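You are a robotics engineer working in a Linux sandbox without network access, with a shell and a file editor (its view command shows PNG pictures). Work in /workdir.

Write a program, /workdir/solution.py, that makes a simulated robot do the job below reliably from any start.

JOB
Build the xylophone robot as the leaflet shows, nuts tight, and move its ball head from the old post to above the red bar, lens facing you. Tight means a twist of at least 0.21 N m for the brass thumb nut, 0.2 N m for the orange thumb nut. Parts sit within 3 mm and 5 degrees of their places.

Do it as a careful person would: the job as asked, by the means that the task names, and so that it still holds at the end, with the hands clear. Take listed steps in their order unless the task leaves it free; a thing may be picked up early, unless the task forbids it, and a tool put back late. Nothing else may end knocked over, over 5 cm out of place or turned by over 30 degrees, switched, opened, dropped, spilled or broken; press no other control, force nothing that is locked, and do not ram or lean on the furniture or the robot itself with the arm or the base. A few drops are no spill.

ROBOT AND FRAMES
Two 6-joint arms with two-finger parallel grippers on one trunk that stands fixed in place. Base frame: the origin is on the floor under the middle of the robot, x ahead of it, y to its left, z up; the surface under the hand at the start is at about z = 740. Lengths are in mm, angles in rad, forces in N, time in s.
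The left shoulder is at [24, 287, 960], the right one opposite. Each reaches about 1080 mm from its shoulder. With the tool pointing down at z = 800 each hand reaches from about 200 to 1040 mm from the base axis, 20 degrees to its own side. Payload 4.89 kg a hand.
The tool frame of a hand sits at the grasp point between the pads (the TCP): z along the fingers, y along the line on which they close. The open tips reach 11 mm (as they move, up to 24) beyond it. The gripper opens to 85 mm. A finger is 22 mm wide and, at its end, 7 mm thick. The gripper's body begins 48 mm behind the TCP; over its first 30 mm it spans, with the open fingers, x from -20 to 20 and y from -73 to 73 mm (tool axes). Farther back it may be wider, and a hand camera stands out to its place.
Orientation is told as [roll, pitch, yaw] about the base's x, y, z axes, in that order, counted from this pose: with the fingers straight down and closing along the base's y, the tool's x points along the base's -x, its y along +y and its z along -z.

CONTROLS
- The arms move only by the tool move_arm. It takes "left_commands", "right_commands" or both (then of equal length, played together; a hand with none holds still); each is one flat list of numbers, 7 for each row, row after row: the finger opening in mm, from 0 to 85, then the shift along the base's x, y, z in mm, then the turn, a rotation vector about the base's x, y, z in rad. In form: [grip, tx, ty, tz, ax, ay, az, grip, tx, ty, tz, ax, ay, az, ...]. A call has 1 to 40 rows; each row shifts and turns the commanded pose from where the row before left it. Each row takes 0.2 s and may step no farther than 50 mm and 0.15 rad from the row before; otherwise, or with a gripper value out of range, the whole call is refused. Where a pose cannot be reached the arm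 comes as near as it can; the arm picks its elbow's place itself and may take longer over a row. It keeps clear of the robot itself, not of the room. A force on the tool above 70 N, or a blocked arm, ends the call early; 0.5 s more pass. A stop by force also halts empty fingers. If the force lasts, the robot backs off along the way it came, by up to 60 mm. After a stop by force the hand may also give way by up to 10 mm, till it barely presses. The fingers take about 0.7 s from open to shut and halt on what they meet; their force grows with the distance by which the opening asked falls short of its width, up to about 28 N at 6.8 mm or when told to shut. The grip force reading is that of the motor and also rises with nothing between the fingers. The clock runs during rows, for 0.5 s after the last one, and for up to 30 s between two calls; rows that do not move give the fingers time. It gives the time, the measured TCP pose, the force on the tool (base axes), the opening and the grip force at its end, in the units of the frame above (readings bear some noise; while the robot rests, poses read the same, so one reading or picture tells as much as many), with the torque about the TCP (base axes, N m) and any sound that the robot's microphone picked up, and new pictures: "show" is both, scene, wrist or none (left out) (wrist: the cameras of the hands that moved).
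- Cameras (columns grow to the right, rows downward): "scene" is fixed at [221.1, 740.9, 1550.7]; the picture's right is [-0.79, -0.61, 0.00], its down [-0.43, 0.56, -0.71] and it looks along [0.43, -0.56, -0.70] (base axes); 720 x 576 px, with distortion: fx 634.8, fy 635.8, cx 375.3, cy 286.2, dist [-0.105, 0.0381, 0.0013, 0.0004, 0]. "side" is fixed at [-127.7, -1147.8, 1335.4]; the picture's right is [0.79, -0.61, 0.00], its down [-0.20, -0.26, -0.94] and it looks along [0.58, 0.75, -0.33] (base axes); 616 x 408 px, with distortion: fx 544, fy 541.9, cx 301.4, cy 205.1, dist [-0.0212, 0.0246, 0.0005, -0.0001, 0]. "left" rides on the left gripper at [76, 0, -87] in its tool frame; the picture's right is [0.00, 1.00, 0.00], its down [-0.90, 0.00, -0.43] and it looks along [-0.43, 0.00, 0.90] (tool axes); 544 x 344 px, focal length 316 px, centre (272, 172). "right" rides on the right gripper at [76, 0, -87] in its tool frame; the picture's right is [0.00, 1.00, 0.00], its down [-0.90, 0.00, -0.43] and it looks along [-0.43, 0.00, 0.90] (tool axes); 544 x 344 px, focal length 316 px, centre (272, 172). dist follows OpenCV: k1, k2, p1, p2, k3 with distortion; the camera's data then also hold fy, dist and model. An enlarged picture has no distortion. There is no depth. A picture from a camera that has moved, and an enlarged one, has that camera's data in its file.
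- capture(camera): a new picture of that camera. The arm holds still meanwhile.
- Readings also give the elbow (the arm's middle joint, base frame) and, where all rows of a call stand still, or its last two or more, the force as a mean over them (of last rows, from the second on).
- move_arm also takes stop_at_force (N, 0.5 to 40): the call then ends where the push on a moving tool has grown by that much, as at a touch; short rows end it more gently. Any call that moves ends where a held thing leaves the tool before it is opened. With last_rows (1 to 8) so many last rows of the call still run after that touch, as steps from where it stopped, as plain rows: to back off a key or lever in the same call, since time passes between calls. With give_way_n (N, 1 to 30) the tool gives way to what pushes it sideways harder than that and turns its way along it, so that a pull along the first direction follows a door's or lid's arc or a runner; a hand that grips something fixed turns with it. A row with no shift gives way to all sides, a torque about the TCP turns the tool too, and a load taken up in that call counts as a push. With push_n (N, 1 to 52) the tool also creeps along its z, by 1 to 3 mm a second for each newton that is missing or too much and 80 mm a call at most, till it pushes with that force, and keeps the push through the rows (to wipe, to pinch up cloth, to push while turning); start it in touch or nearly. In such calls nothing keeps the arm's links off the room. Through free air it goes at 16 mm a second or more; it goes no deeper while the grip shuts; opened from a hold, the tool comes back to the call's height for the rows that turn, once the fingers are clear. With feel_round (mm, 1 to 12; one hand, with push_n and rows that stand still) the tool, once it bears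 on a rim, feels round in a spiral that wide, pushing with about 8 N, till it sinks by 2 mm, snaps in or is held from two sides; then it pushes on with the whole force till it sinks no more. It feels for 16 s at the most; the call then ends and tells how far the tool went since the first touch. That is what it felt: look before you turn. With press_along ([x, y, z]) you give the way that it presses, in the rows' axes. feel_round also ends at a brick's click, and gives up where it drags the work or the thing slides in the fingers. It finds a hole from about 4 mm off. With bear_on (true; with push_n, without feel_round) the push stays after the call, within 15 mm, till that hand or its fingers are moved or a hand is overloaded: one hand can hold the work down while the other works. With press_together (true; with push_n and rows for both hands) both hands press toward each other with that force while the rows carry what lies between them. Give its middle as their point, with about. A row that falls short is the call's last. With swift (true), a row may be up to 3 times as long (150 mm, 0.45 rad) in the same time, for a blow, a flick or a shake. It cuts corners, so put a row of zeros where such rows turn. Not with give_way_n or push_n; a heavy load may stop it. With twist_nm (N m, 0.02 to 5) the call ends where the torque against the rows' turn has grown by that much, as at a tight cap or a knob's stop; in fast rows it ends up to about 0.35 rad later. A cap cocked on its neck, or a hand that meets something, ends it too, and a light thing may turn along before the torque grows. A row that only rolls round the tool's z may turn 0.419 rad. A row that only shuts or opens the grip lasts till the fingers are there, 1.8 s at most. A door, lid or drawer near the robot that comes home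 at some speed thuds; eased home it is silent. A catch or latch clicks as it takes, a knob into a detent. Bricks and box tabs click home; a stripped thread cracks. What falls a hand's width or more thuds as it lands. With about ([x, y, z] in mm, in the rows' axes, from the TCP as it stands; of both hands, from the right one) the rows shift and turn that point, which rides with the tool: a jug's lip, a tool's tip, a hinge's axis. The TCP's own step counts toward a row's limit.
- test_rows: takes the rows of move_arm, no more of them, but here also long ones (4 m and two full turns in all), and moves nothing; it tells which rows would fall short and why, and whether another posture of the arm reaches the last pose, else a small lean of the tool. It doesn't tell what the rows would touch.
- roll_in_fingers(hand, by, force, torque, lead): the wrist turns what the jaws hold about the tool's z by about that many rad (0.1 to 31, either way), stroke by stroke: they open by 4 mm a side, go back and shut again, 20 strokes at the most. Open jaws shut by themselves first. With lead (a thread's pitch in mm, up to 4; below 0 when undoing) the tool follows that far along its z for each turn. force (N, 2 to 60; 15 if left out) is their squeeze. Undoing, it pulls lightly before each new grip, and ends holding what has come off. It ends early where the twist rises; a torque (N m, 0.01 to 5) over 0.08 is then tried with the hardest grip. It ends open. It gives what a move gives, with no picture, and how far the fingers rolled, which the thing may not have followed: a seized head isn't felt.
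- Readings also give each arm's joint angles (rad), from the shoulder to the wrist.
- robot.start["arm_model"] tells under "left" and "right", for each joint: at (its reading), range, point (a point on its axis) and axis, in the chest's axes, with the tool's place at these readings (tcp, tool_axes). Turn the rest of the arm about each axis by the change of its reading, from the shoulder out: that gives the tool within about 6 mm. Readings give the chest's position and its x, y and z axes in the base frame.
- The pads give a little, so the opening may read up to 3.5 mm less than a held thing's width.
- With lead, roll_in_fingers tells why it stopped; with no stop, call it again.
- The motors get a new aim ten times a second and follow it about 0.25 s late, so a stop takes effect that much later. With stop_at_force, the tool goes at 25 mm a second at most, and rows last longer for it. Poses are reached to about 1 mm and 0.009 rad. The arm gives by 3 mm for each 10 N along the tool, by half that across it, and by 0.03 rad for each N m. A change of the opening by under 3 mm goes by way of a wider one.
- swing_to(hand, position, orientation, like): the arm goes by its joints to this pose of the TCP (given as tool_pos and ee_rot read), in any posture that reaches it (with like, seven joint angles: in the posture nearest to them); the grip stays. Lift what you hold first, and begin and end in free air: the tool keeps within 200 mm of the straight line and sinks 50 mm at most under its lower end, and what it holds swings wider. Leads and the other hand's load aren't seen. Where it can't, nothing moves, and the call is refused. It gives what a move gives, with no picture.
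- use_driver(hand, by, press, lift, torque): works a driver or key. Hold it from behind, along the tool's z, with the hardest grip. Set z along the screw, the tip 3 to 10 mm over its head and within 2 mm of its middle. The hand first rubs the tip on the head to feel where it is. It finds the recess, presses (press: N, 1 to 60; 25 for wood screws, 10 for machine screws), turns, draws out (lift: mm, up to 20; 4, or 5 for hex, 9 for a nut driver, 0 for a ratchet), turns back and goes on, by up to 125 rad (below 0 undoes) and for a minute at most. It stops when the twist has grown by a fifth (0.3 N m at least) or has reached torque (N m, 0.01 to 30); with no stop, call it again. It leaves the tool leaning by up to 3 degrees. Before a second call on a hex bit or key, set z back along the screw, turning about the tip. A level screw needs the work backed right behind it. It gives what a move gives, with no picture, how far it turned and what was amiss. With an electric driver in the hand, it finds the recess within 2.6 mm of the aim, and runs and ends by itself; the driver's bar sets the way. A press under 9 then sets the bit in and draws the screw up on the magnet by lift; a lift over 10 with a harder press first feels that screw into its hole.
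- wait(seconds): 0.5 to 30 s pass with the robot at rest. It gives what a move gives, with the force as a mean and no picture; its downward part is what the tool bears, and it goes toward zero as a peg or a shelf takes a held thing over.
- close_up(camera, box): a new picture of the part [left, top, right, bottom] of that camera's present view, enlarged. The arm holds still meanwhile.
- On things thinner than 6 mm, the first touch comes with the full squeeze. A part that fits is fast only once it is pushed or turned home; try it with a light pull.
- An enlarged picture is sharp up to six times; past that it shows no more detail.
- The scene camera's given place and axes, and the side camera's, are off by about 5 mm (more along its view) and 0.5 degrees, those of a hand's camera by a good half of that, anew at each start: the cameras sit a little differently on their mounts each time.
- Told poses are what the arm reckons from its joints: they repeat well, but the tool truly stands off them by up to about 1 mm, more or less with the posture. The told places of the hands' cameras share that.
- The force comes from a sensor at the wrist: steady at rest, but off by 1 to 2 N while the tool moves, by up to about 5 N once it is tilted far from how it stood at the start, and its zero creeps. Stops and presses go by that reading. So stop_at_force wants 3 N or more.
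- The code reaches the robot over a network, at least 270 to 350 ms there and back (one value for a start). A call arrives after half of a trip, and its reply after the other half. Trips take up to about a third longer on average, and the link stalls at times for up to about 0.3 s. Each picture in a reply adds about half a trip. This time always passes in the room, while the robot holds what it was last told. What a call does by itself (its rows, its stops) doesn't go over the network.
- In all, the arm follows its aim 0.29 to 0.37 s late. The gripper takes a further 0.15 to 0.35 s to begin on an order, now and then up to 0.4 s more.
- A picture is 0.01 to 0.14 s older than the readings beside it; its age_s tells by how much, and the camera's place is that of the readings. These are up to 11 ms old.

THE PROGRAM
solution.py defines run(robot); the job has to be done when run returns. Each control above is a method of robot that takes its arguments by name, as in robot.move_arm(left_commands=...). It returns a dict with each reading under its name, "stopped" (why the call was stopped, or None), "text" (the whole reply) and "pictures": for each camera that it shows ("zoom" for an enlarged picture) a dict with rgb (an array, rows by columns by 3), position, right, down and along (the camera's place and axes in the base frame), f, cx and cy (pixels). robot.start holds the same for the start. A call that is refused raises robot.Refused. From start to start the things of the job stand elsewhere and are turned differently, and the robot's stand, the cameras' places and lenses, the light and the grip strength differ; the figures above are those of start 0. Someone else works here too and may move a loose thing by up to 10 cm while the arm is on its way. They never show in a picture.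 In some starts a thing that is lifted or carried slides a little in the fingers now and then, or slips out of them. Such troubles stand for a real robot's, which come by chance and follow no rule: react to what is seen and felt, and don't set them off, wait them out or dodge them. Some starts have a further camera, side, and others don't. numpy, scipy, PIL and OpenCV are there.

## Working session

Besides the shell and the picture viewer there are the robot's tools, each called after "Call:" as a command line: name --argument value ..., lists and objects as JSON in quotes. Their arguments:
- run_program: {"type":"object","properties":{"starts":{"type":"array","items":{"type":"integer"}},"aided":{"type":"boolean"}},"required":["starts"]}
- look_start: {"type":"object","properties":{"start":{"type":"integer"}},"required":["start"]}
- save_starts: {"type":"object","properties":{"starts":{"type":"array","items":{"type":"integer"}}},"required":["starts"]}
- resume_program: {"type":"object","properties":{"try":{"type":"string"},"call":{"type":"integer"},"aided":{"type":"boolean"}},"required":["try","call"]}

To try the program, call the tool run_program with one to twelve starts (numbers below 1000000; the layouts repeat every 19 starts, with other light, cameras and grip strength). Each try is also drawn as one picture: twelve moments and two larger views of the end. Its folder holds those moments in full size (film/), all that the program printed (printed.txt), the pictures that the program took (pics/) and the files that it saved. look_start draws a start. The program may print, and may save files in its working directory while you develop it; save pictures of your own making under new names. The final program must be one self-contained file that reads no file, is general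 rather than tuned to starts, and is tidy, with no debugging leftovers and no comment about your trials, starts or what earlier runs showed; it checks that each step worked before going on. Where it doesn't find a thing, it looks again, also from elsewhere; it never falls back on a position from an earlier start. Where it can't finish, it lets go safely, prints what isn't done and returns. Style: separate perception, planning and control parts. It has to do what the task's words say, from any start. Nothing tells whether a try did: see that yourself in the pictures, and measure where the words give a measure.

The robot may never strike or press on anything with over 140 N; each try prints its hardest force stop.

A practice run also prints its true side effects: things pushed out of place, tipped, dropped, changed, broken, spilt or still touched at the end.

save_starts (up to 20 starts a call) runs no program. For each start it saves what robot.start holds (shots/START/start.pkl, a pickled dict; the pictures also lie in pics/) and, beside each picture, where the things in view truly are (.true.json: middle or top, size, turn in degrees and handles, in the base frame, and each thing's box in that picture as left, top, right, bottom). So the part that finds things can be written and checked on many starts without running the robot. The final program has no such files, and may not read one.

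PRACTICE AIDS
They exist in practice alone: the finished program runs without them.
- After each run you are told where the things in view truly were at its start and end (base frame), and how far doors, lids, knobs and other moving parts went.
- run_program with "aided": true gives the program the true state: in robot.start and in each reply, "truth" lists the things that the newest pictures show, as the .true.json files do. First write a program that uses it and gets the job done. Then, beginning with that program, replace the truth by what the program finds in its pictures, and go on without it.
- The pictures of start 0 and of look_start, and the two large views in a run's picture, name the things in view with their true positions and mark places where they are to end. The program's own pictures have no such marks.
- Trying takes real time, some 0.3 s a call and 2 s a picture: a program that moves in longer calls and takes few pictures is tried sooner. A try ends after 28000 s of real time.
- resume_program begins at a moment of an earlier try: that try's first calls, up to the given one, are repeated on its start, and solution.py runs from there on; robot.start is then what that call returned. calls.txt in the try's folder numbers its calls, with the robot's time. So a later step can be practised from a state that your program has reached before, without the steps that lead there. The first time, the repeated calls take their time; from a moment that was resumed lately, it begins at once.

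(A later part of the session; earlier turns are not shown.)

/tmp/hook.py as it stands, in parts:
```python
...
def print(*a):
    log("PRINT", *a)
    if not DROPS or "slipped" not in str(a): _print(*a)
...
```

Call:
run_program --starts '[1015,1016,1017,1018,1019,1020,1021,1023,1024,1025]'

```text
start 1015: the program ran to its end; ended at 1016 s after 359 calls; force stops 0; side effects: none; picture: runs/042_start1015/film.png
truly, at the start (base frame, mm): neck column middle [582.0, -221.0, 767.0], turned 166.0 degrees; lower neck link middle [886.0, -543.0, 758.0], turned -33.0 degrees; upper neck link middle [715.0, -449.0, 758.0], turned -176.0 degrees; head collar middle [665.0, -390.0, 746.0], turned -76.0 degrees; ball head middle [790.0, -271.0, 832.0], turned 180.0 degrees; striker carriage middle [742.0, 341.0, 755.0], turned 4.0 degrees; striker solenoid middle [505.0, 72.0, 760.0], turned -49.0 degrees; striker mallet middle [677.0, 135.0, 757.0], turned -93.0 degrees; striker carriage middle [872.0, 391.0, 755.0], turned 17.0 degrees; striker solenoid middle [797.0, 386.0, 760.0], turned -23.0 degrees; striker mallet middle [680.0, 197.0, 757.0], turned -93.0 degrees; striker carriage middle [902.0, 196.0, 755.0], turned 81.0 degrees; striker solenoid middle [594.0, 308.0, 760.0], turned -64.0 degrees; striker mallet middle [683.0, 259.0, 757.0], turned -93.0 degrees; brass thumb nut middle [640.0, -548.0, 747.0], turned -93.0 degrees; orange thumb nut middle [457.0, -214.0, 747.0], turned 114.0 degrees
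truly, at the end (base frame, mm): neck column middle [786.0, -166.0, 807.0], turned 165.0 degrees; lower neck link middle [756.0, -196.0, 853.0], turned -136.0 degrees; upper neck link middle [696.0, -195.0, 865.0], turned 133.0 degrees; head collar middle [666.0, -164.0, 865.0], turned -75.0 degrees; ball head middle [665.0, -164.0, 897.0], turned -90.0 degrees; striker carriage middle [789.0, -67.0, 795.0], turned -90.0 degrees; striker solenoid middle [805.0, -67.0, 815.0], turned -32.0 degrees; striker mallet middle [726.0, -66.0, 801.0], turned -91.0 degrees; striker carriage middle [789.0, -1.0, 795.0], turned -90.0 degrees; striker solenoid middle [805.0, 66.0, 815.0], turned -28.0 degrees; striker mallet middle [726.0, 65.0, 801.0], turned -90.0 degrees; striker carriage middle [789.0, 65.0, 795.0], turned -90.0 degrees; striker solenoid middle [806.0, 0.0, 815.0], turned -79.0 degrees; striker mallet middle [725.0, -1.0, 801.0], turned -91.0 degrees; brass thumb nut middle [786.0, -166.0, 854.0], turned -165.0 degrees; orange thumb nut middle [725.0, -225.0, 866.0], turned 127.0 degrees
the orange nut did not go in
the xylophone robot is built

start 1016: the program ran to its end; ended at 990 s after 342 calls; force stops 0; side effects: none; picture: runs/042_start1016/film.png
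truly, at the start (base frame, mm): neck column middle [627.0, -404.0, 767.0], turned -9.0 degrees; lower neck link middle [808.0, -296.0, 758.0], turned 79.0 degrees; upper neck link middle [705.0, -330.0, 758.0], turned -89.0 degrees; head collar middle [868.0, -182.0, 746.0], turned -36.0 degrees; ball head middle [790.0, -171.0, 832.0], turned 180.0 degrees; striker carriage middle [812.0, 272.0, 755.0], turned 9.0 degrees; striker solenoid middle [869.0, 47.0, 760.0], turned 115.0 degrees; striker mallet middle [637.0, 278.0, 757.0], turned -109.0 degrees; striker carriage middle [1014.0, 371.0, 755.0], turned 108.0 degrees; striker solenoid middle [779.0, 397.0, 760.0], turned 79.0 degrees; striker mallet middle [657.0, 337.0, 757.0], turned -109.0 degrees; striker carriage middle [494.0, 143.0, 755.0], turned -129.0 degrees; striker solenoid middle [775.0, 359.0, 760.0], turned -99.0 degrees; striker mallet middle [678.0, 395.0, 757.0], turned -109.0 degrees; brass thumb nut middle [848.0, -391.0, 747.0], turned -33.0 degrees; orange thumb nut middle [871.0, -314.0, 747.0], turned -31.0 degrees
truly, at the end (base frame, mm): neck column middle [786.0, -66.0, 807.0], turned 6.0 degrees; lower neck link middle [756.0, -96.0, 853.0], turned -136.0 degrees; upper neck link middle [696.0, -95.0, 865.0], turned 134.0 degrees; head collar middle [667.0, -65.0, 865.0], turned 25.0 degrees; ball head middle [665.0, -65.0, 897.0], turned -90.0 degrees; striker carriage middle [789.0, 99.0, 795.0], turned -90.0 degrees; striker solenoid middle [805.0, 165.0, 815.0], turned 124.0 degrees; striker mallet middle [726.0, 33.0, 801.0], turned -90.0 degrees; striker carriage middle [789.0, 165.0, 795.0], turned -90.0 degrees; striker solenoid middle [805.0, 99.0, 815.0], turned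 79.0 degrees; striker mallet middle [726.0, 100.0, 801.0], turned -91.0 degrees; striker carriage middle [789.0, 33.0, 795.0], turned -90.0 degrees; striker solenoid middle [805.0, 34.0, 815.0], turned -51.0 degrees; striker mallet middle [726.0, 165.0, 801.0], turned -90.0 degrees; brass thumb nut middle [786.0, -66.0, 854.0], turned -90.0 degrees; orange thumb nut middle [725.0, -125.0, 866.0], turned 7.0 degrees
the xylophone robot is built

start 1017: the program ran to its end; ended at 1017 s after 342 calls; force stops 0; side effects: none; picture: runs/042_start1017/film.png
truly, at the start (base frame, mm): neck column middle [806.0, -320.0, 767.0], turned -150.0 degrees; lower neck link middle [495.0, -188.0, 758.0], turned -75.0 degrees; upper neck link middle [732.0, -211.0, 758.0], turned -140.0 degrees; head collar middle [697.0, -375.0, 746.0], turned 59.0 degrees; ball head middle [740.0, -121.0, 832.0], turned 180.0 degrees; striker carriage middle [790.0, 325.0, 755.0], turned 62.0 degrees; striker solenoid middle [509.0, 215.0, 760.0], turned -83.0 degrees; striker mallet middle [597.0, 332.0, 757.0], turned -110.0 degrees; striker carriage middle [700.0, 532.0, 755.0], turned -56.0 degrees; striker solenoid middle [943.0, 300.0, 760.0], turned -165.0 degrees; striker mallet middle [619.0, 390.0, 757.0], turned -110.0 degrees; striker carriage middle [397.0, 475.0, 755.0], turned -41.0 degrees; striker solenoid middle [826.0, 381.0, 760.0], turned -18.0 degrees; striker mallet middle [640.0, 448.0, 757.0], turned -110.0 degrees; brass thumb nut middle [616.0, -473.0, 747.0], turned 115.0 degrees; orange thumb nut middle [633.0, -222.0, 747.0], turned 57.0 degrees
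truly, at the end (base frame, mm): neck column middle [736.0, -16.0, 807.0], turned -144.0 degrees; lower neck link middle [706.0, -46.0, 853.0], turned -136.0 degrees; upper neck link middle [646.0, -45.0, 865.0], turned 134.0 degrees; head collar middle [616.0, -15.0, 865.0], turned 76.0 degrees; ball head middle [615.0, -15.0, 897.0], turned -91.0 degrees; striker carriage middle [739.0, 149.0, 795.0], turned -90.0 degrees; striker solenoid middle [756.0, 82.0, 815.0], turned -83.0 degrees; striker mallet middle [676.0, 83.0, 801.0], turned -91.0 degrees; striker carriage middle [739.0, 83.0, 795.0], turned -90.0 degrees; striker solenoid middle [756.0, 214.0, 815.0], turned -167.0 degrees; striker mallet middle [676.0, 150.0, 801.0], turned -91.0 degrees; striker carriage middle [739.0, 215.0, 795.0], turned -90.0 degrees; striker solenoid middle [756.0, 150.0, 815.0], turned -2.0 degrees; striker mallet middle [676.0, 215.0, 801.0], turned -91.0 degrees; brass thumb nut middle [736.0, -16.0, 854.0], turned 52.0 degrees; orange thumb nut middle [675.0, -76.0, 866.0], turned 63.0 degrees
the xylophone robot is built

start 1018: the program ran to its end; ended at 1168 s after 433 calls; force stops 0; side effects: none; picture: runs/042_start1018/film.png
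truly, at the start (base frame, mm): neck column middle [815.0, -142.0, 767.0], turned 77.0 degrees; lower neck link middle [801.0, -562.0, 758.0], turned -54.0 degrees; upper neck link middle [709.0, -423.0, 758.0], turned -48.0 degrees; head collar middle [839.0, -277.0, 746.0], turned -168.0 degrees; ball head middle [740.0, -221.0, 832.0], turned 180.0 degrees; striker carriage middle [791.0, 425.0, 755.0], turned -150.0 degrees; striker solenoid middle [805.0, 94.0, 760.0], turned -178.0 degrees; striker mallet middle [654.0, 217.0, 757.0], turned -91.0 degrees; striker carriage middle [784.0, 181.0, 755.0], turned 0.0 degrees; striker solenoid middle [725.0, 397.0, 760.0], turned 20.0 degrees; striker mallet middle [655.0, 279.0, 757.0], turned -91.0 degrees; striker carriage middle [584.0, 417.0, 755.0], turned 168.0 degrees; striker solenoid middle [523.0, 286.0, 760.0], turned 101.0 degrees; striker mallet middle [656.0, 341.0, 757.0], turned -91.0 degrees; brass thumb nut middle [738.0, -312.0, 747.0], turned 109.0 degrees; orange thumb nut middle [617.0, -555.0, 747.0], turned 59.0 degrees
truly, at the end (base frame, mm): neck column middle [736.0, -116.0, 807.0], turned 81.0 degrees; lower neck link middle [706.0, -146.0, 853.0], turned -136.0 degrees; upper neck link middle [646.0, -145.0, 865.0], turned 134.0 degrees; head collar middle [616.0, -115.0, 865.0], turned -150.0 degrees; ball head middle [615.0, -114.0, 897.0], turned -96.0 degrees; striker carriage middle [739.0, 49.0, 795.0], turned -90.0 degrees; striker solenoid middle [756.0, -17.0, 815.0], turned 176.0 degrees; striker mallet middle [676.0, -17.0, 801.0], turned -90.0 degrees; striker carriage middle [739.0, 114.0, 795.0], turned -90.0 degrees; striker solenoid middle [756.0, 49.0, 815.0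], turned 14.0 degrees; striker mallet middle [676.0, 115.0, 801.0], turned -91.0 degrees; striker carriage middle [739.0, -17.0, 795.0], turned -90.0 degrees; striker solenoid middle [756.0, 115.0, 815.0], turned 87.0 degrees; striker mallet middle [676.0, 48.0, 801.0], turned -90.0 degrees; brass thumb nut middle [736.0, -116.0, 854.0], turned 73.0 degrees; orange thumb nut middle [675.0, -176.0, 866.0], turned 77.0 degrees
the brass nut slipped out of the fingers
the fingers did not close on the brass nut
the xylophone robot is built

start 1019: the program ran to its end; ended at 1031 s after 379 calls; force stops 0; side effects: none; picture: runs/042_start1019/film.png
truly, at the start (base frame, mm): neck column middle [791.0, -295.0, 767.0], turned 150.0 degrees; lower neck link middle [680.0, -334.0, 758.0], turned -171.0 degrees; upper neck link middle [526.0, -310.0, 758.0], turned -46.0 degrees; head collar middle [629.0, -413.0, 746.0], turned 60.0 degrees; ball head middle [740.0, -221.0, 832.0], turned 180.0 degrees; striker carriage middle [716.0, 488.0, 755.0], turned -15.0 degrees; striker solenoid middle [870.0, 394.0, 760.0], turned -170.0 degrees; striker mallet middle [521.0, 213.0, 757.0], turned -88.0 degrees; striker carriage middle [717.0, 262.0, 755.0], turned 47.0 degrees; striker solenoid middle [816.0, 379.0, 760.0], turned 58.0 degrees; striker mallet middle [518.0, 275.0, 757.0], turned -88.0 degrees; striker carriage middle [584.0, 476.0, 755.0], turned 3.0 degrees; striker solenoid middle [435.0, 55.0, 760.0], turned -13.0 degrees; striker mallet middle [516.0, 337.0, 757.0], turned -88.0 degrees; brass thumb nut middle [883.0, -347.0, 747.0], turned -147.0 degrees; orange thumb nut middle [801.0, -547.0, 747.0], turned 123.0 degrees
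truly, at the end (base frame, mm): neck column middle [736.0, -116.0, 807.0], turned 172.0 degrees; lower neck link middle [706.0, -146.0, 853.0], turned -135.0 degrees; upper neck link middle [646.0, -145.0, 865.0], turned 134.0 degrees; head collar middle [616.0, -115.0, 865.0], turned 90.0 degrees; ball head middle [615.0, -115.0, 897.0], turned -90.0 degrees; striker carriage middle [739.0, 49.0, 795.0], turned -90.0 degrees; striker solenoid middle [756.0, 115.0, 815.0], turned -170.0 degrees; striker mallet middle [676.0, -16.0, 801.0], turned -91.0 degrees; striker carriage middle [739.0, 115.0, 795.0], turned -90.0 degrees; striker solenoid middle [755.0, 49.0, 815.0], turned 58.0 degrees; striker mallet middle [676.0, 50.0, 801.0], turned -91.0 degrees; striker carriage middle [739.0, -17.0, 795.0], turned -90.0 degrees; striker solenoid middle [755.0, -17.0, 815.0], turned -28.0 degrees; striker mallet middle [676.0, 116.0, 801.0], turned -90.0 degrees; brass thumb nut middle [736.0, -116.0, 854.0], turned 149.0 degrees; orange thumb nut middle [676.0, -176.0, 866.0], turned 137.0 degrees
the xylophone robot is built

start 1020: the program ran to its end; ended at 1411 s after 452 calls; force stops 0; side effects: none; picture: runs/042_start1020/film.png
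truly, at the start (base frame, mm): neck column middle [586.0, -244.0, 767.0], turned -117.0 degrees; lower neck link middle [511.0, -255.0, 758.0], turned -110.0 degrees; upper neck link middle [715.0, -362.0, 758.0], turned -24.0 degrees; head collar middle [727.0, -463.0, 746.0], turned -48.0 degrees; ball head middle [740.0, -121.0, 832.0], turned 180.0 degrees; striker carriage middle [981.0, 434.0, 755.0], turned -153.0 degrees; striker solenoid middle [732.0, 387.0, 760.0], turned -125.0 degrees; striker mallet middle [602.0, 326.0, 757.0], turned -92.0 degrees; striker carriage middle [366.0, 213.0, 755.0], turned 75.0 degrees; striker solenoid middle [481.0, 271.0, 760.0], turned 151.0 degrees; striker mallet middle [604.0, 388.0, 757.0], turned -92.0 degrees; striker carriage middle [737.0, 443.0, 755.0], turned 62.0 degrees; striker solenoid middle [656.0, 584.0, 760.0], turned 29.0 degrees; striker mallet middle [606.0, 450.0, 757.0], turned -92.0 degrees; brass thumb nut middle [765.0, -211.0, 747.0], turned 45.0 degrees; orange thumb nut middle [884.0, -215.0, 747.0], turned 71.0 degrees
truly, at the end (base frame, mm): neck column middle [736.0, -16.0, 807.0], turned -97.0 degrees; lower neck link middle [706.0, -46.0, 853.0], turned -136.0 degrees; upper neck link middle [646.0, -45.0, 865.0], turned 134.0 degrees; head collar middle [617.0, -15.0, 865.0], turned -53.0 degrees; ball head middle [615.0, -15.0, 897.0], turned -90.0 degrees; striker carriage middle [739.0, 215.0, 795.0], turned -90.0 degrees; striker solenoid middle [755.0, 84.0, 815.0], turned -151.0 degrees; striker mallet middle [676.0, 83.0, 801.0], turned -91.0 degrees; striker carriage middle [739.0, 149.0, 795.0], turned -90.0 degrees; striker solenoid middle [755.0, 215.0, 815.0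], turned 166.0 degrees; striker mallet middle [676.0, 215.0, 801.0], turned -90.0 degrees; striker carriage middle [739.0, 83.0, 795.0], turned -90.0 degrees; striker solenoid middle [755.0, 149.0, 815.0], turned 30.0 degrees; striker mallet middle [675.0, 149.0, 801.0], turned -91.0 degrees; brass thumb nut middle [736.0, -16.0, 854.0], turned -36.0 degrees; orange thumb nut middle [676.0, -75.0, 866.0], turned 94.0 degrees
the fingers did not close on the carriage
the carriage slipped out of the fingers
the lower link slipped out of the fingers
the xylophone robot is built

start 1021: the program ran to its end; ended at 1207 s after 408 calls; force stops 0; side effects: none; picture: runs/042_start1021/film.png
truly, at the start (base frame, mm): neck column middle [666.0, -235.0, 767.0], turned 163.0 degrees; lower neck link middle [543.0, -200.0, 758.0], turned 5.0 degrees; upper neck link middle [862.0, -363.0, 758.0], turned 94.0 degrees; head collar middle [791.0, -92.0, 746.0], turned 111.0 degrees; ball head middle [740.0, -121.0, 832.0], turned 180.0 degrees; striker carriage middle [796.0, 21.0, 755.0], turned -168.0 degrees; striker solenoid middle [769.0, 461.0, 760.0], turned 107.0 degrees; striker mallet middle [633.0, 298.0, 757.0], turned -79.0 degrees; striker carriage middle [611.0, 501.0, 755.0], turned -82.0 degrees; striker solenoid middle [463.0, 294.0, 760.0], turned -104.0 degrees; striker mallet middle [622.0, 359.0, 757.0], turned -79.0 degrees; striker carriage middle [750.0, 324.0, 755.0], turned 167.0 degrees; striker solenoid middle [798.0, 292.0, 760.0], turned 26.0 degrees; striker mallet middle [610.0, 419.0, 757.0], turned -79.0 degrees; brass thumb nut middle [724.0, -172.0, 747.0], turned 4.0 degrees; orange thumb nut middle [449.0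, -26.0, 747.0], turned -129.0 degrees
truly, at the end (base frame, mm): neck column middle [736.0, -16.0, 807.0], turned 172.0 degrees; lower neck link middle [706.0, -46.0, 853.0], turned -136.0 degrees; upper neck link middle [646.0, -46.0, 865.0], turned 134.0 degrees; ball head middle [616.0, -15.0, 897.0], turned -90.0 degrees; striker carriage middle [739.0, 215.0, 795.0], turned -90.0 degrees; striker solenoid middle [755.0, 150.0, 815.0], turned 107.0 degrees; striker mallet middle [676.0, 83.0, 801.0], turned -91.0 degrees; striker carriage middle [739.0, 83.0, 795.0], turned -90.0 degrees; striker solenoid middle [755.0, 216.0, 815.0], turned -87.0 degrees; striker mallet middle [676.0, 215.0, 801.0], turned -90.0 degrees; striker carriage middle [739.0, 149.0, 795.0], turned -90.0 degrees; striker solenoid middle [755.0, 83.0, 815.0], turned -74.0 degrees; striker mallet middle [676.0, 150.0, 801.0], turned -90.0 degrees; brass thumb nut middle [736.0, -16.0, 854.0], turned 87.0 degrees; orange thumb nut middle [676.0, -76.0, 866.0], turned -99.0 degrees
the upper link slipped out of the fingers
the xylophone robot is built

start 1023: the program ran to its end; ended at 1040 s after 356 calls; force stops 0; side effects: none; picture: runs/042_start1023/film.png
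truly, at the start (base frame, mm): neck column middle [966.0, -305.0, 767.0], turned 17.0 degrees; lower neck link middle [721.0, -219.0, 758.0], turned 20.0 degrees; upper neck link middle [524.0, -129.0, 758.0], turned -101.0 degrees; head collar middle [578.0, -354.0, 746.0], turned -136.0 degrees; ball head middle [740.0, -121.0, 832.0], turned 180.0 degrees; striker carriage middle [796.0, 392.0, 755.0], turned -119.0 degrees; striker solenoid middle [533.0, 83.0, 760.0], turned -61.0 degrees; striker mallet middle [637.0, 312.0, 757.0], turned -71.0 degrees; striker carriage middle [430.0, 406.0, 755.0], turned 64.0 degrees; striker solenoid middle [710.0, 557.0, 760.0], turned -6.0 degrees; striker mallet middle [616.0, 371.0, 757.0], turned -71.0 degrees; striker carriage middle [607.0, 517.0, 755.0], turned -48.0 degrees; striker solenoid middle [798.0, 107.0, 760.0], turned -38.0 degrees; striker mallet middle [596.0, 429.0, 757.0], turned -71.0 degrees; brass thumb nut middle [779.0, -326.0, 747.0], turned 94.0 degrees; orange thumb nut middle [406.0, -225.0, 747.0], turned 94.0 degrees
truly, at the end (base frame, mm): neck column middle [736.0, -16.0, 807.0], turned 38.0 degrees; lower neck link middle [706.0, -46.0, 853.0], turned -136.0 degrees; upper neck link middle [646.0, -45.0, 865.0], turned 134.0 degrees; head collar middle [616.0, -16.0, 865.0], turned -121.0 degrees; ball head middle [615.0, -15.0, 897.0], turned -90.0 degrees; striker carriage middle [739.0, 149.0, 795.0], turned -90.0 degrees; striker solenoid middle [755.0, 149.0, 815.0], turned -62.0 degrees; striker mallet middle [676.0, 83.0, 801.0], turned -91.0 degrees; striker carriage middle [739.0, 215.0, 795.0], turned -90.0 degrees; striker solenoid middle [756.0, 215.0, 815.0],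 turned 6.0 degrees; striker mallet middle [676.0, 215.0, 801.0], turned -91.0 degrees; striker carriage middle [739.0, 83.0, 795.0], turned -90.0 degrees; striker solenoid middle [755.0, 82.0, 815.0], turned -57.0 degrees; striker mallet middle [676.0, 149.0, 801.0], turned -91.0 degrees; brass thumb nut middle [736.0, -16.0, 854.0], turned 37.0 degrees; orange thumb nut middle [676.0, -76.0, 866.0], turned 52.0 degrees
the xylophone robot is built

start 1024: the program ran to its end; ended at 1352 s after 460 calls; force stops 0; side effects: none; picture: runs/042_start1024/film.png
truly, at the start (base frame, mm): neck column middle [861.0, -312.0, 767.0], turned -8.0 degrees; lower neck link middle [755.0, -255.0, 758.0], turned 112.0 degrees; upper neck link middle [977.0, -252.0, 758.0], turned -12.0 degrees; head collar middle [856.0, -250.0, 746.0], turned 80.0 degrees; ball head middle [840.0, -121.0, 832.0], turned 180.0 degrees; striker carriage middle [897.0, 298.0, 755.0], turned -102.0 degrees; striker solenoid middle [972.0, 288.0, 760.0], turned 67.0 degrees; striker mallet middle [576.0, 284.0, 757.0], turned -104.0 degrees; striker carriage middle [751.0, 509.0, 755.0], turned -95.0 degrees; striker solenoid middle [775.0, 351.0, 760.0], turned -57.0 degrees; striker mallet middle [591.0, 344.0, 757.0], turned -104.0 degrees; striker carriage middle [1040.0, 362.0, 755.0], turned 159.0 degrees; striker solenoid middle [886.0, 180.0, 760.0], turned -83.0 degrees; striker mallet middle [605.0, 404.0, 757.0], turned -104.0 degrees; brass thumb nut middle [950.0, -385.0, 747.0], turned -83.0 degrees; orange thumb nut middle [857.0, -384.0, 747.0], turned -97.0 degrees
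truly, at the end (base frame, mm): neck column middle [835.0, -16.0, 807.0], turned 4.0 degrees; lower neck link middle [806.0, -46.0, 853.0], turned -136.0 degrees; upper neck link middle [746.0, -45.0, 865.0], turned 134.0 degrees; head collar middle [716.0, -14.0, 865.0], turned 99.0 degrees; ball head middle [715.0, -14.0, 897.0], turned -90.0 degrees; striker carriage middle [839.0, 149.0, 795.0], turned -90.0 degrees; striker solenoid middle [855.0, 83.0, 815.0], turned 51.0 degrees; striker mallet middle [776.0, 83.0, 801.0], turned -91.0 degrees; striker carriage middle [839.0, 83.0, 795.0], turned -90.0 degrees; striker solenoid middle [856.0, 215.0, 815.0], turned -91.0 degrees; striker mallet middle [776.0, 149.0, 801.0], turned -91.0 degrees; striker carriage middle [839.0, 215.0, 795.0], turned -90.0 degrees; striker solenoid middle [855.0, 149.0, 815.0], turned -83.0 degrees; striker mallet middle [776.0, 215.0, 801.0], turned -90.0 degrees; brass thumb nut middle [836.0, -16.0, 854.0], turned -114.0 degrees; orange thumb nut middle [775.0, -75.0, 866.0], turned 110.0 degrees
the solenoid slipped out of the fingers
the solenoid slipped out of the fingers
the solenoid slipped out of the fingers
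the brass nut slipped out of the fingers
the xylophone robot is built

start 1025: the program ran to its end; ended at 981 s after 341 calls; force stops 0; side effects: none; picture: runs/042_start1025/film.png
truly, at the start (base frame, mm): neck column middle [909.0, -406.0, 767.0], turned -157.0 degrees; lower neck link middle [720.0, -358.0, 758.0], turned 56.0 degrees; upper neck link middle [464.0, -320.0, 758.0], turned 123.0 degrees; head collar middle [814.0, -284.0, 746.0], turned -169.0 degrees; ball head middle [740.0, -221.0, 832.0], turned 180.0 degrees; striker carriage middle [737.0, 185.0, 755.0], turned 9.0 degrees; striker solenoid middle [431.0, 307.0, 760.0], turned -159.0 degrees; striker mallet middle [609.0, 192.0, 757.0], turned -78.0 degrees; striker carriage middle [655.0, 417.0, 755.0], turned -28.0 degrees; striker solenoid middle [857.0, 210.0, 760.0], turned -5.0 degrees; striker mallet middle [595.0, 252.0, 757.0], turned -78.0 degrees; striker carriage middle [812.0, 283.0, 755.0], turned 166.0 degrees; striker solenoid middle [747.0, 277.0, 760.0], turned 148.0 degrees; striker mallet middle [582.0, 313.0, 757.0], turned -78.0 degrees; brass thumb nut middle [598.0, -372.0, 747.0], turned 152.0 degrees; orange thumb nut middle [525.0, -201.0, 747.0], turned -82.0 degrees
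truly, at the end (base frame, mm): neck column middle [736.0, -116.0, 807.0], turned -142.0 degrees; lower neck link middle [706.0, -146.0, 853.0], turned -136.0 degrees; upper neck link middle [646.0, -145.0, 865.0], turned 134.0 degrees; head collar middle [616.0, -115.0, 865.0], turned -152.0 degrees; ball head middle [615.0, -115.0, 897.0], turned -90.0 degrees; striker carriage middle [739.0, 49.0, 795.0], turned -90.0 degrees; striker solenoid middle [756.0, 115.0, 815.0], turned -160.0 degrees; striker mallet middle [676.0, 115.0, 801.0], turned -91.0 degrees; striker carriage middle [739.0, -18.0, 795.0], turned -90.0 degrees; striker solenoid middle [755.0, 49.0, 815.0], turned -13.0 degrees; striker mallet middle [676.0, 49.0, 801.0], turned -91.0 degrees; striker carriage middle [739.0, 115.0, 795.0], turned -90.0 degrees; striker solenoid middle [755.0, -17.0, 815.0], turned 135.0 degrees; striker mallet middle [676.0, -18.0, 801.0], turned -91.0 degrees; brass thumb nut middle [736.0, -116.0, 854.0], turned 94.0 degrees; orange thumb nut middle [675.0, -176.0, 866.0], turned -109.0 degrees
the xylophone robot is built
```

```bash
cd /workdir; tail -28 runs/042_start1018/calls.txt; ls runs/042_start1018/pics | tail -16; tail -26 runs/038_start1008/calls.txt | tr '\n' ';'; ls runs/038_start1008/pics | tail -14; cat dev/src/3_perception.py
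```

```text
406 1120.6 s move_arm
407 1120.9 s capture
408 1121.4 s close_up
409 1124.4 s move_arm
410 1124.7 s capture
411 1125.2 s capture
412 1125.7 s close_up
413 1130.3 s move_arm
414 1130.6 s capture
415 1133.8 s move_arm
416 1137.0 s move_arm
417 1139.6 s move_arm
418 1141.5 s move_arm
419 1146.2 s move_arm
420 1146.5 s capture
421 1147.0 s close_up
422 1148.8 s move_arm
423 1150.3 s move_arm
424 1152.8 s move_arm
425 1155.4 s move_arm
426 1156.5 s move_arm
427 1156.8 s close_up
428 1158.3 s move_arm
429 1160.6 s move_arm
430 1162.7 s move_arm
431 1163.0 s capture
432 1163.6 s close_up
433 1167.6 s move_arm
461_right.json
461_right.png
462_zoom.json
462_zoom.png
464_right.json
464_right.png
471_right.json
471_right.png
472_zoom.json
472_zoom.png
478_zoom.json
478_zoom.png
482_right.json
482_right.png
483_zoom.json
483_zoom.png
390 1063.2 s capture;391 1063.7 s close_up;392 1067.4 s move_arm;393 1067.7 s capture;394 1070.6 s move_arm;395 1073.7 s move_arm;396 1076.4 s move_arm;397 1078.3 s move_arm;398 1082.8 s move_arm;399 1083.1 s capture;400 1083.7 s close_up;401 1085.2 s move_arm;402 1086.6 s move_arm;403 1089.1 s move_arm;404 1090.2 s move_arm;405 1094.6 s move_arm;406 1095.7 s move_arm;407 1098.2 s move_arm;408 1099.3 s move_arm;409 1099.6 s close_up;410 1101.0 s move_arm;411 1103.5 s move_arm;412 1105.6 s move_arm;413 1106.0 s capture;414 1106.5 s close_up;415 1110.6 s move_arm;437_zoom.json
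437_zoom.png
439_right.json
439_right.png
445_right.json
445_right.png
446_zoom.json
446_zoom.png
456_zoom.json
456_zoom.png
460_right.json
460_right.png
461_zoom.json
461_zoom.png
# ======================================================================================
# Perception: pictures, and how shapes are fitted to them
# ======================================================================================

HEADINGS = 8  # edge directions told apart
Fit = namedtuple("Fit", "T support seen")


def told_pose(picture):
    axes = np.column_stack([picture[name] for name in ("right", "down", "along")])
    return nudge(np.r_[picture["position"], Rotation.from_matrix(axes).as_rotvec()])


def heading_of(normals):
    return np.round(np.arctan2(normals[:, 1], normals[:, 0]) * HEADINGS / PI).astype(int) % HEADINGS


def as_bytes(shares):
    return np.uint8(255 * shares + 0.5)


@functools.lru_cache(None)
def table_points(step):
    return at_height(grid(*(np.arange(low, high, step) for low, high in TABLE.T)), 0)


class View:
    """A picture, the pose of its camera, and the known shapes that may hide things in it."""

    def __init__(self, picture, camera, tool, blockers):
        self.rgb, self.camera, self.tool, self.blockers = picture["rgb"], camera, tool, blockers
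        self.told = told_pose(picture)
        self.focal = picture["f"]
        self.centre = np.array([picture["cx"], picture["cy"]]) - 0.5
        self.size = np.array(self.rgb.shape[1::-1])
        self.smooth = cv2.GaussianBlur(self.rgb.astype(np.float32), (0, 0), 0.7)
        self.grain = np.median(norm(np.diff(self.smooth, axis=1), axis=2))
        self.familiar = np.zeros((0, 3))  # rows, columns and headings of edges to overlook
        self._edge_maps, self._paint_maps = {}, {}

    @property
    def eye(self):
        return self.camera[:3, 3]

    def local(self, points):
        return (points - self.eye) @ self.camera[:3, :3]

    def project(self, points):
        local = self.local(points)
        return self.centre + self.focal * local[..., :2] / np.maximum(local[..., 2:], 1)

    def on_level(self, pixels, z):
        """Where the rays of these pixels meet the height z."""
        rays = at_height((pixels - self.centre) / self.focal, 1) @ self.camera[:3, :3].T
        return self.eye + rays * (z - self.eye[2]) / rays[:, 2:]

    def grain_size(self, point):
        """The width of a pixel at this point."""
        return max(self.local(point)[2], 1) / self.focal

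    def depth(self):
        """For each pixel, how far it is to the nearest blocker."""
        depth = np.full(self.size[::-1] // 2, 1e4, np.float32)
        pixels = grid(*(2 * np.arange(n) + 0.5 for n in depth.shape))[:, ::-1]
        rays = at_height((pixels - self.centre) / self.focal, 1).reshape(*depth.shape, 3)
        for shape, T in self.blockers:
            relative = inv(T) @ self.camera
            for hull, planes in zip(shape.solids, shape.faces):
                corners = self.project(apply(T, hull.points)) / 2
                low = np.clip(corners.min(0) - 1, 0, self.size // 2).astype(int)
                high = np.clip(corners.max(0) + 2, 0, self.size // 2).astype(int)
                window = np.s_[low[1]:high[1], low[0]:high[0]]
                gain = rays[window] @ (planes[:, :3] @ relative[:3, :3]).T + 1e-9
                crossing = -(planes[:, :3] @ relative[:3, 3] + planes[:, 3]) / gain
                enter = np.where(gain < 0, crossing, 0).max(2)
                hit = (enter > 0) & (enter < np.where(gain > 0, crossing, 1e4).min(2))
                depth[window] = np.where(hit, np.minimum(depth[window], enter), depth[window])
        return cv2.erode(depth, np.ones((3, 3)))

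    def shows(self, points):
        pixels, distance = self.project(points), self.local(points)[:, 2]
        inside = ((pixels > 3) & (pixels < self.size - 4)).all(1) & (distance > 30)
        u, v = (pixels.clip(0, self.size - 1) / 2).astype(int).T
        return inside & (distance < self.depth[v, u] + 2 + 6 * distance / self.focal)

    def outline(self, shape, T, step):
        """The edge points that this view shows of a shape, and their normals in the picture."""
        points, tangents = shape.outline(apply(inv(T), self.eye), step)
        placed = apply(T, points)
        along = self.project(placed + 0.1 * tangents @ T[:3, :3].T) - self.project(placed)
        shown = self.shows(placed)
        return points[shown], unit(along[shown] + 1e-9)[:, ::-1] * [1, -1]

    def overlook(self, things):
        """Makes this view blind to the edges of known shapes, given with their poses."""
        edges = [(apply(T, points), normals) for shape, T in things
                 for points, normals in [self.outline(shape, T, 1.0)]]
        points, normals = (np.concatenate(column) for column in zip(*edges))
        self.familiar = np.column_stack([self.project(points)[:, ::-1], heading_of(normals)])
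        self._edge_maps = {}
        return self

    def edge_map(self, shrink):
        """For each heading, how edge-like each pixel of the shrunk picture is, as a byte."""
        if shrink not in self._edge_maps:
            image = cv2.GaussianBlur(self.smooth, (0, 0), 0.4 * shrink)[::shrink, ::shrink]
            image = np.log(image + 25)
            du, dv = (cv2.Sobel(image, -1, *order, scale=1 / 8) for order in ((1, 0), (0, 1)))
            slopes = np.array([norm(du * np.cos(a) + dv * np.sin(a), axis=2)
                               for a in np.arange(HEADINGS) * PI / HEADINGS], np.float32)
            floor = 1.5 * np.median(slopes)
            edges = (slopes - 1.5 * np.roll(slopes, HEADINGS // 2, 0) - floor).clip(0)
            edges /= edges + floor + 0.015
            familiar = (self.familiar / [shrink, shrink, 1]).round().astype(int)
            for down, right, turn in grid(*[range(-2, 3)] * 2, range(-1, 2)):
                rows, columns, headings = (familiar + [down, right, turn]).T
                edges[headings % HEADINGS, rows.clip(0, len(du) - 1),
                      columns.clip(0, len(du.T[0]) - 1)] = 0
            spread = [cv2.blur(cv2.dilate(layer, np.ones((3, 3))), (3, 3)) for layer in edges]
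            self._edge_maps[shrink] = as_bytes((np.array(spread) * 2 + edges) / 3)
        return self._edge_maps[shrink]

    def pixels_of(self, points, shifts, shrink=1):
        """Rows and columns, in the shrunk picture, of the points moved by each of the shifts."""
        x, y, z = (np.add.outer(a, b, dtype=np.float32) for a, b in
                   zip((shifts @ self.camera[:3, :3]).T, self.local(points).T))
        zoom, centre = np.float32(self.focal / shrink) / z, self.centre / shrink + 0.5
        last = (self.size - 1) // shrink
        return ((y * zoom + float(centre[1])).astype(int).clip(0, last[1]),
                (x * zoom + float(centre[0])).astype(int).clip(0, last[0]))

    def scores(self, shape, T, shifts, coarseness):
        """How well the picture's edges bear out a shape at T moved by each of the shifts."""
        points, normals = self.outline(shape, T, round(max(2, shape.radius / 10)))
        if len(points) < 12:
            return np.zeros(len(shifts))
        shrink = max(1, round(coarseness / 2 / self.grain_size(apply(T, shape.middle))))
        rows, columns = self.pixels_of(apply(T, points), shifts, shrink)
        edges = self.edge_map(shrink)[heading_of(normals), rows, columns]
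        return edges.sum(1) / 255 / (len(points) + 6)

    def tint(self):
        """Each pixel's colour against the table's, in the terms of COLOURS."""
        red, green, blue = np.log(self.smooth + 8).transpose(2, 0, 1)
        tint = np.dstack([red - green, blue - green, green])
        table = table_points(8)
        table = table[self.shows(table)]
        samples = tint[self.pixels_of(table, np.zeros((1, 3)))][0] if len(table) > 20 else tint[::8]
        samples = samples.reshape(-1, 3)
        bluest = samples[samples[:, 1] - samples[:, 0] >= np.median(samples[:, 1] - samples[:, 0])]
        return np.float16(tint - np.median(bluest, axis=0))

    def paint(self, colours):
        """How well each pixel suits any of these colours, as a byte."""
        if colours not in self._paint_maps:
            misses = [np.square(np.square((self.tint - np.float32(middle)) / np.float32(spread)))
                      for middle, spread in map(COLOURS.get, colours)]
            glare = (self.smooth.min(2) > 215) & ("pale" in colours or "steel" in colours)
            suiting = np.exp(-np.sum(misses, axis=3).min(0))
            self._paint_maps[colours] = as_bytes(np.maximum(suiting, glare))
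        return self._paint_maps[colours]

    def way_to_paint(self, kind, points):
        """How far each point is, across the view, from anything in the colour of a kind of part."""
        bare = np.all([self.paint(coat.colours) < 128 for coat in KIT[kind].coats], axis=0)
        ways = cv2.distanceTransform(np.uint8(bare), cv2.DIST_L2, 3)
        pixels = self.pixels_of(points, np.zeros((1, 3)))
        return ways[pixels][0] * self.local(points)[:, 2] / self.focal

    def colour_shares(self, kind, T, shifts):
        """How much of a part at T, moved by each of the shifts, is seen in its own colours.

        Its top counts for half, as its sides may be in deep shade.
        """
        toward = unit(self.eye - shifts.mean(0) - apply(T, SHAPES[kind].middle))
        points = SHAPES[kind].surface(T[2, :3], toward @ T[:3, :3])
        rows, columns = self.pixels_of(apply(T, points), shifts)
        depth = np.add.outer(shifts @ self.camera[:3, 2], self.local(apply(T, points))[:, 2])
        shown, shares = self.depth[rows // 2, columns // 2] > depth - 8, np.ones(len(shifts))
        for colours, low, high in KIT[kind].coats:
            coated = (low < points[:, 2]) & (points[:, 2] < high)
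            if coated.sum() > 4:
                suiting = (self.paint(colours)[rows, columns] * shown) @ np.float32(coated / 255)
                in_view = (1.0 * shown @ coated).clip(0.8 * coated.sum())
                shares = np.minimum(shares, suiting / in_view)
        return shares

    def nearest_edges(self, pixels, normals, reach):
        """For each pixel, the offset along its normal of the likeliest edge, or nan."""
        steps = span(reach + 1.5, 0.5)
        tangents = normals[:, ::-1] * [1, -1]
        profile = 0
        for side in (-1.5, 0, 1.5):
            spots = (pixels + side * tangents)[:, None] + steps[:, None] * normals[:, None]
            profile += cv2.remap(self.smooth, spots.astype(np.float32), None, cv2.INTER_CUBIC,
                                 borderMode=cv2.BORDER_REPLICATE) / 3
        slope = norm(profile[:, 2:] - profile[:, :-2], axis=2)
        before, here, after, steps = slope[:, :-2], slope[:, 1:-1], slope[:, 2:], steps[2:-2]
        peaks = (here > before) & (here >= after) & (here > 1.5 + 1.5 * self.grain)
        merit = np.where(peaks, np.sqrt(here) * np.exp(-0.5 * (steps / reach) ** 2), 0)
        best = np.arange(len(pixels)), merit.argmax(1)
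        bend = np.minimum(before[best] - 2 * here[best] + after[best], -1e-6)
        offsets = steps[best[1]] + 0.25 * (before[best] - after[best]) / bend
        return np.where(merit[best] > 0, offsets, np.nan)

    def matches(self, shape, T, reach):
        """Model points with the picture's edge points and normals, found within reach mm."""
        size = self.grain_size(apply(T, shape.middle))
        points, normals = self.outline(shape, T, 1.0 if size < 0.6 else 2.0)
        if not len(points):
            return points, normals, normals, 0
        pixels = self.project(apply(T, points))
        offsets = self.nearest_edges(pixels, normals, max(1.5, reach / size))
        found = np.isfinite(offsets)
        edges = pixels + offsets[:, None] * normals
        return points[found], edges[found], normals[found], len(points)


def refine(shape, T, views, slack, pivot=None, reaches=(2, 1.2, 0.7, 0.5)):
    """Pulls a pose onto the pictures' edges.

    slack tells how far it may be off along and about the axes of pivot, by default its middle.
    """
    start, free = T, np.flatnonzero(slack)
    stiffness = 1 / np.array(slack, float)[free] ** 2
    change, support, seen = np.zeros(6), 0, 0
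    pivot = pose(apply(T, shape.middle)) if pivot is None else pivot
    for reach in reaches:
        matches = [view.matches(shape, T, reach) for view in views]
        seen = sum(match[3] for match in matches)
        for _ in range(3):
            system, pull, support = np.diag(stiffness), stiffness * change[free], 0
            for view, (points, edges, normals, _) in zip(views, matches):
                placed = apply(T, points)
                local, size = view.local(placed), view.grain_size(apply(T, shape.middle))
                errors = ((view.project(placed) - edges) * normals).sum(1)
                slope = np.column_stack([normals, -(normals * local[:, :2]).sum(1) / local[:, 2]])
                slope = (slope * view.focal / local[:, 2:]) @ view.camera[:3, :3].T @ pivot[:3, :3]
                arms = apply(inv(pivot), placed) - change[:3]
                jacobian = np.column_stack([slope, np.cross(arms, slope)])[:, free]
                weights = 1 / (1 + (errors / max(0.5, reach / size / 3)) ** 2)
                weights *= 100 / (len(points) + 30) / (1 + (0.15 / size) ** 2)
                system += jacobian.T @ (weights[:, None] * jacobian)
                pull += jacobian.T @ (weights * errors)
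                support += (abs(errors) < max(0.8, 0.45 / size)).sum()
            change[free] -= np.linalg.solve(system, pull)
            T = pivot @ nudge(change) @ inv(pivot) @ start
    return Fit(T, support / (seen + 5), seen)


def best_of(shape, views, poses, shifts, coarseness):
    """The pose and shift, of those given, that the views bear out best."""
    table = np.array([sum(view.scores(shape, T, shifts, coarseness) for view in views)
                      for T in poses])
    row, column = np.unravel_index(table.argmax(), table.shape)
    return shifted(poses[row], shifts[column])


def turned(shape, T, axis, angles):
    """The poses of a shape turned about its middle."""
    pivot = pose(apply(T, shape.middle))
    return [pivot @ nudge(np.r_[0, 0, 0, angle * axis]) @ inv(pivot) @ T for angle in angles]


def find_red_bar(view, table_height):
    """A first guess of the bench frame, from a view that is placed in the robot's frame."""
    red, green, blue = view.smooth.transpose(2, 0, 1)
    for ratio in (1.9, 1.7, 2.2):
        mask = (red > ratio * green) & (green < 1.4 * blue + 8)
        if not mask.any():
            continue
        mask &= red > 0.65 * np.percentile(red[mask], 85)
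        labels = cv2.connectedComponents(mask.astype(np.uint8))[1]
        for label in np.flatnonzero(np.bincount(labels.ravel())[1:] > 150) + 1:
            points = view.on_level(np.argwhere(labels == label)[:, ::-1], table_height + RED_BAR[2])
            variances, axes = np.linalg.eigh(np.cov(points[:, :2].T))
            width, length = np.sqrt(12 * variances.clip(0))
            if 23 < width < 31 and 94 < length < 108:
                yaw = np.arctan(axes[1, 1] / axes[0, 1])
                return pose(points.mean(0), yaw) @ pose(-RED_BAR)
    return None


def calibrate(views, frame, mount):
    """The bench frame and the camera's error on its mount that best explain views of the base."""
    shape = SHAPES["xylophone"]

    def place_cameras(x):
        new_frame, new_mount = frame @ pose(x[:3], x[3] / 200), mount @ nudge(x[4:10] / scale)
        for view, jitter in zip(views, x[10:].reshape(-1, 3)):
            view.camera = shifted(inv(new_frame) @ view.told @ new_mount, jitter)
        return new_frame, new_mount

    def errors(x):
        place_cameras(x)
        misses = [((view.project(points) - edges) * normals).sum(1)
                  for view, (points, edges, normals, _) in zip(views, matches)]
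        robust = np.arcsinh(np.concatenate(misses) / 0.3)
        return np.r_[0.25 * robust, x[:10] / 5, x[10:] / 0.3]

    scale, x = np.array([1, 1, 1, 300, 300, 300]), np.zeros(10 + 3 * len(views))
    place_cameras(x)
    poses = []
    for view in views:
        T = best_of(shape, [view], [np.eye(4)], grid(span(7, 1), span(7, 1), [0]), 1.5)
        poses.append(refine(shape, T, [view], (3, 3, 3, 0.01, 0.01, 0.02), None, (3, 2, 1, 0.5)).T)
    for _ in range(2):
        matches = [view.matches(shape, T, 0.7) for view, T in zip(views, poses)]
        x = least_squares(errors, x, method="lm").x
        frame_and_mount, poses = place_cameras(x), [np.eye(4)] * len(views)
    support = refine(shape, np.eye(4), views, [0.01] * 3 + [0] * 3, reaches=[0.7]).support
    return (*frame_and_mount, support)
```

```bash
cd /workdir; python3 - <<'EOF'
import cv2, numpy as np
d='runs/042_start1018/pics/'
ims=[cv2.resize(cv2.imread(d+n+'.png'),(544,344)) for n in ('464_right','471_right','472_zoom','478_zoom','482_right','483_zoom')]
cv2.imwrite('/tmp/m.png',np.vstack([np.hstack(ims[:3]),np.hstack(ims[3:])]))
print([cv2.imread(d+n+'.png').shape for n in ('472_zoom','483_zoom')])
EOF
```

```text
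[(344, 544, 3), (344, 544, 3)]
```

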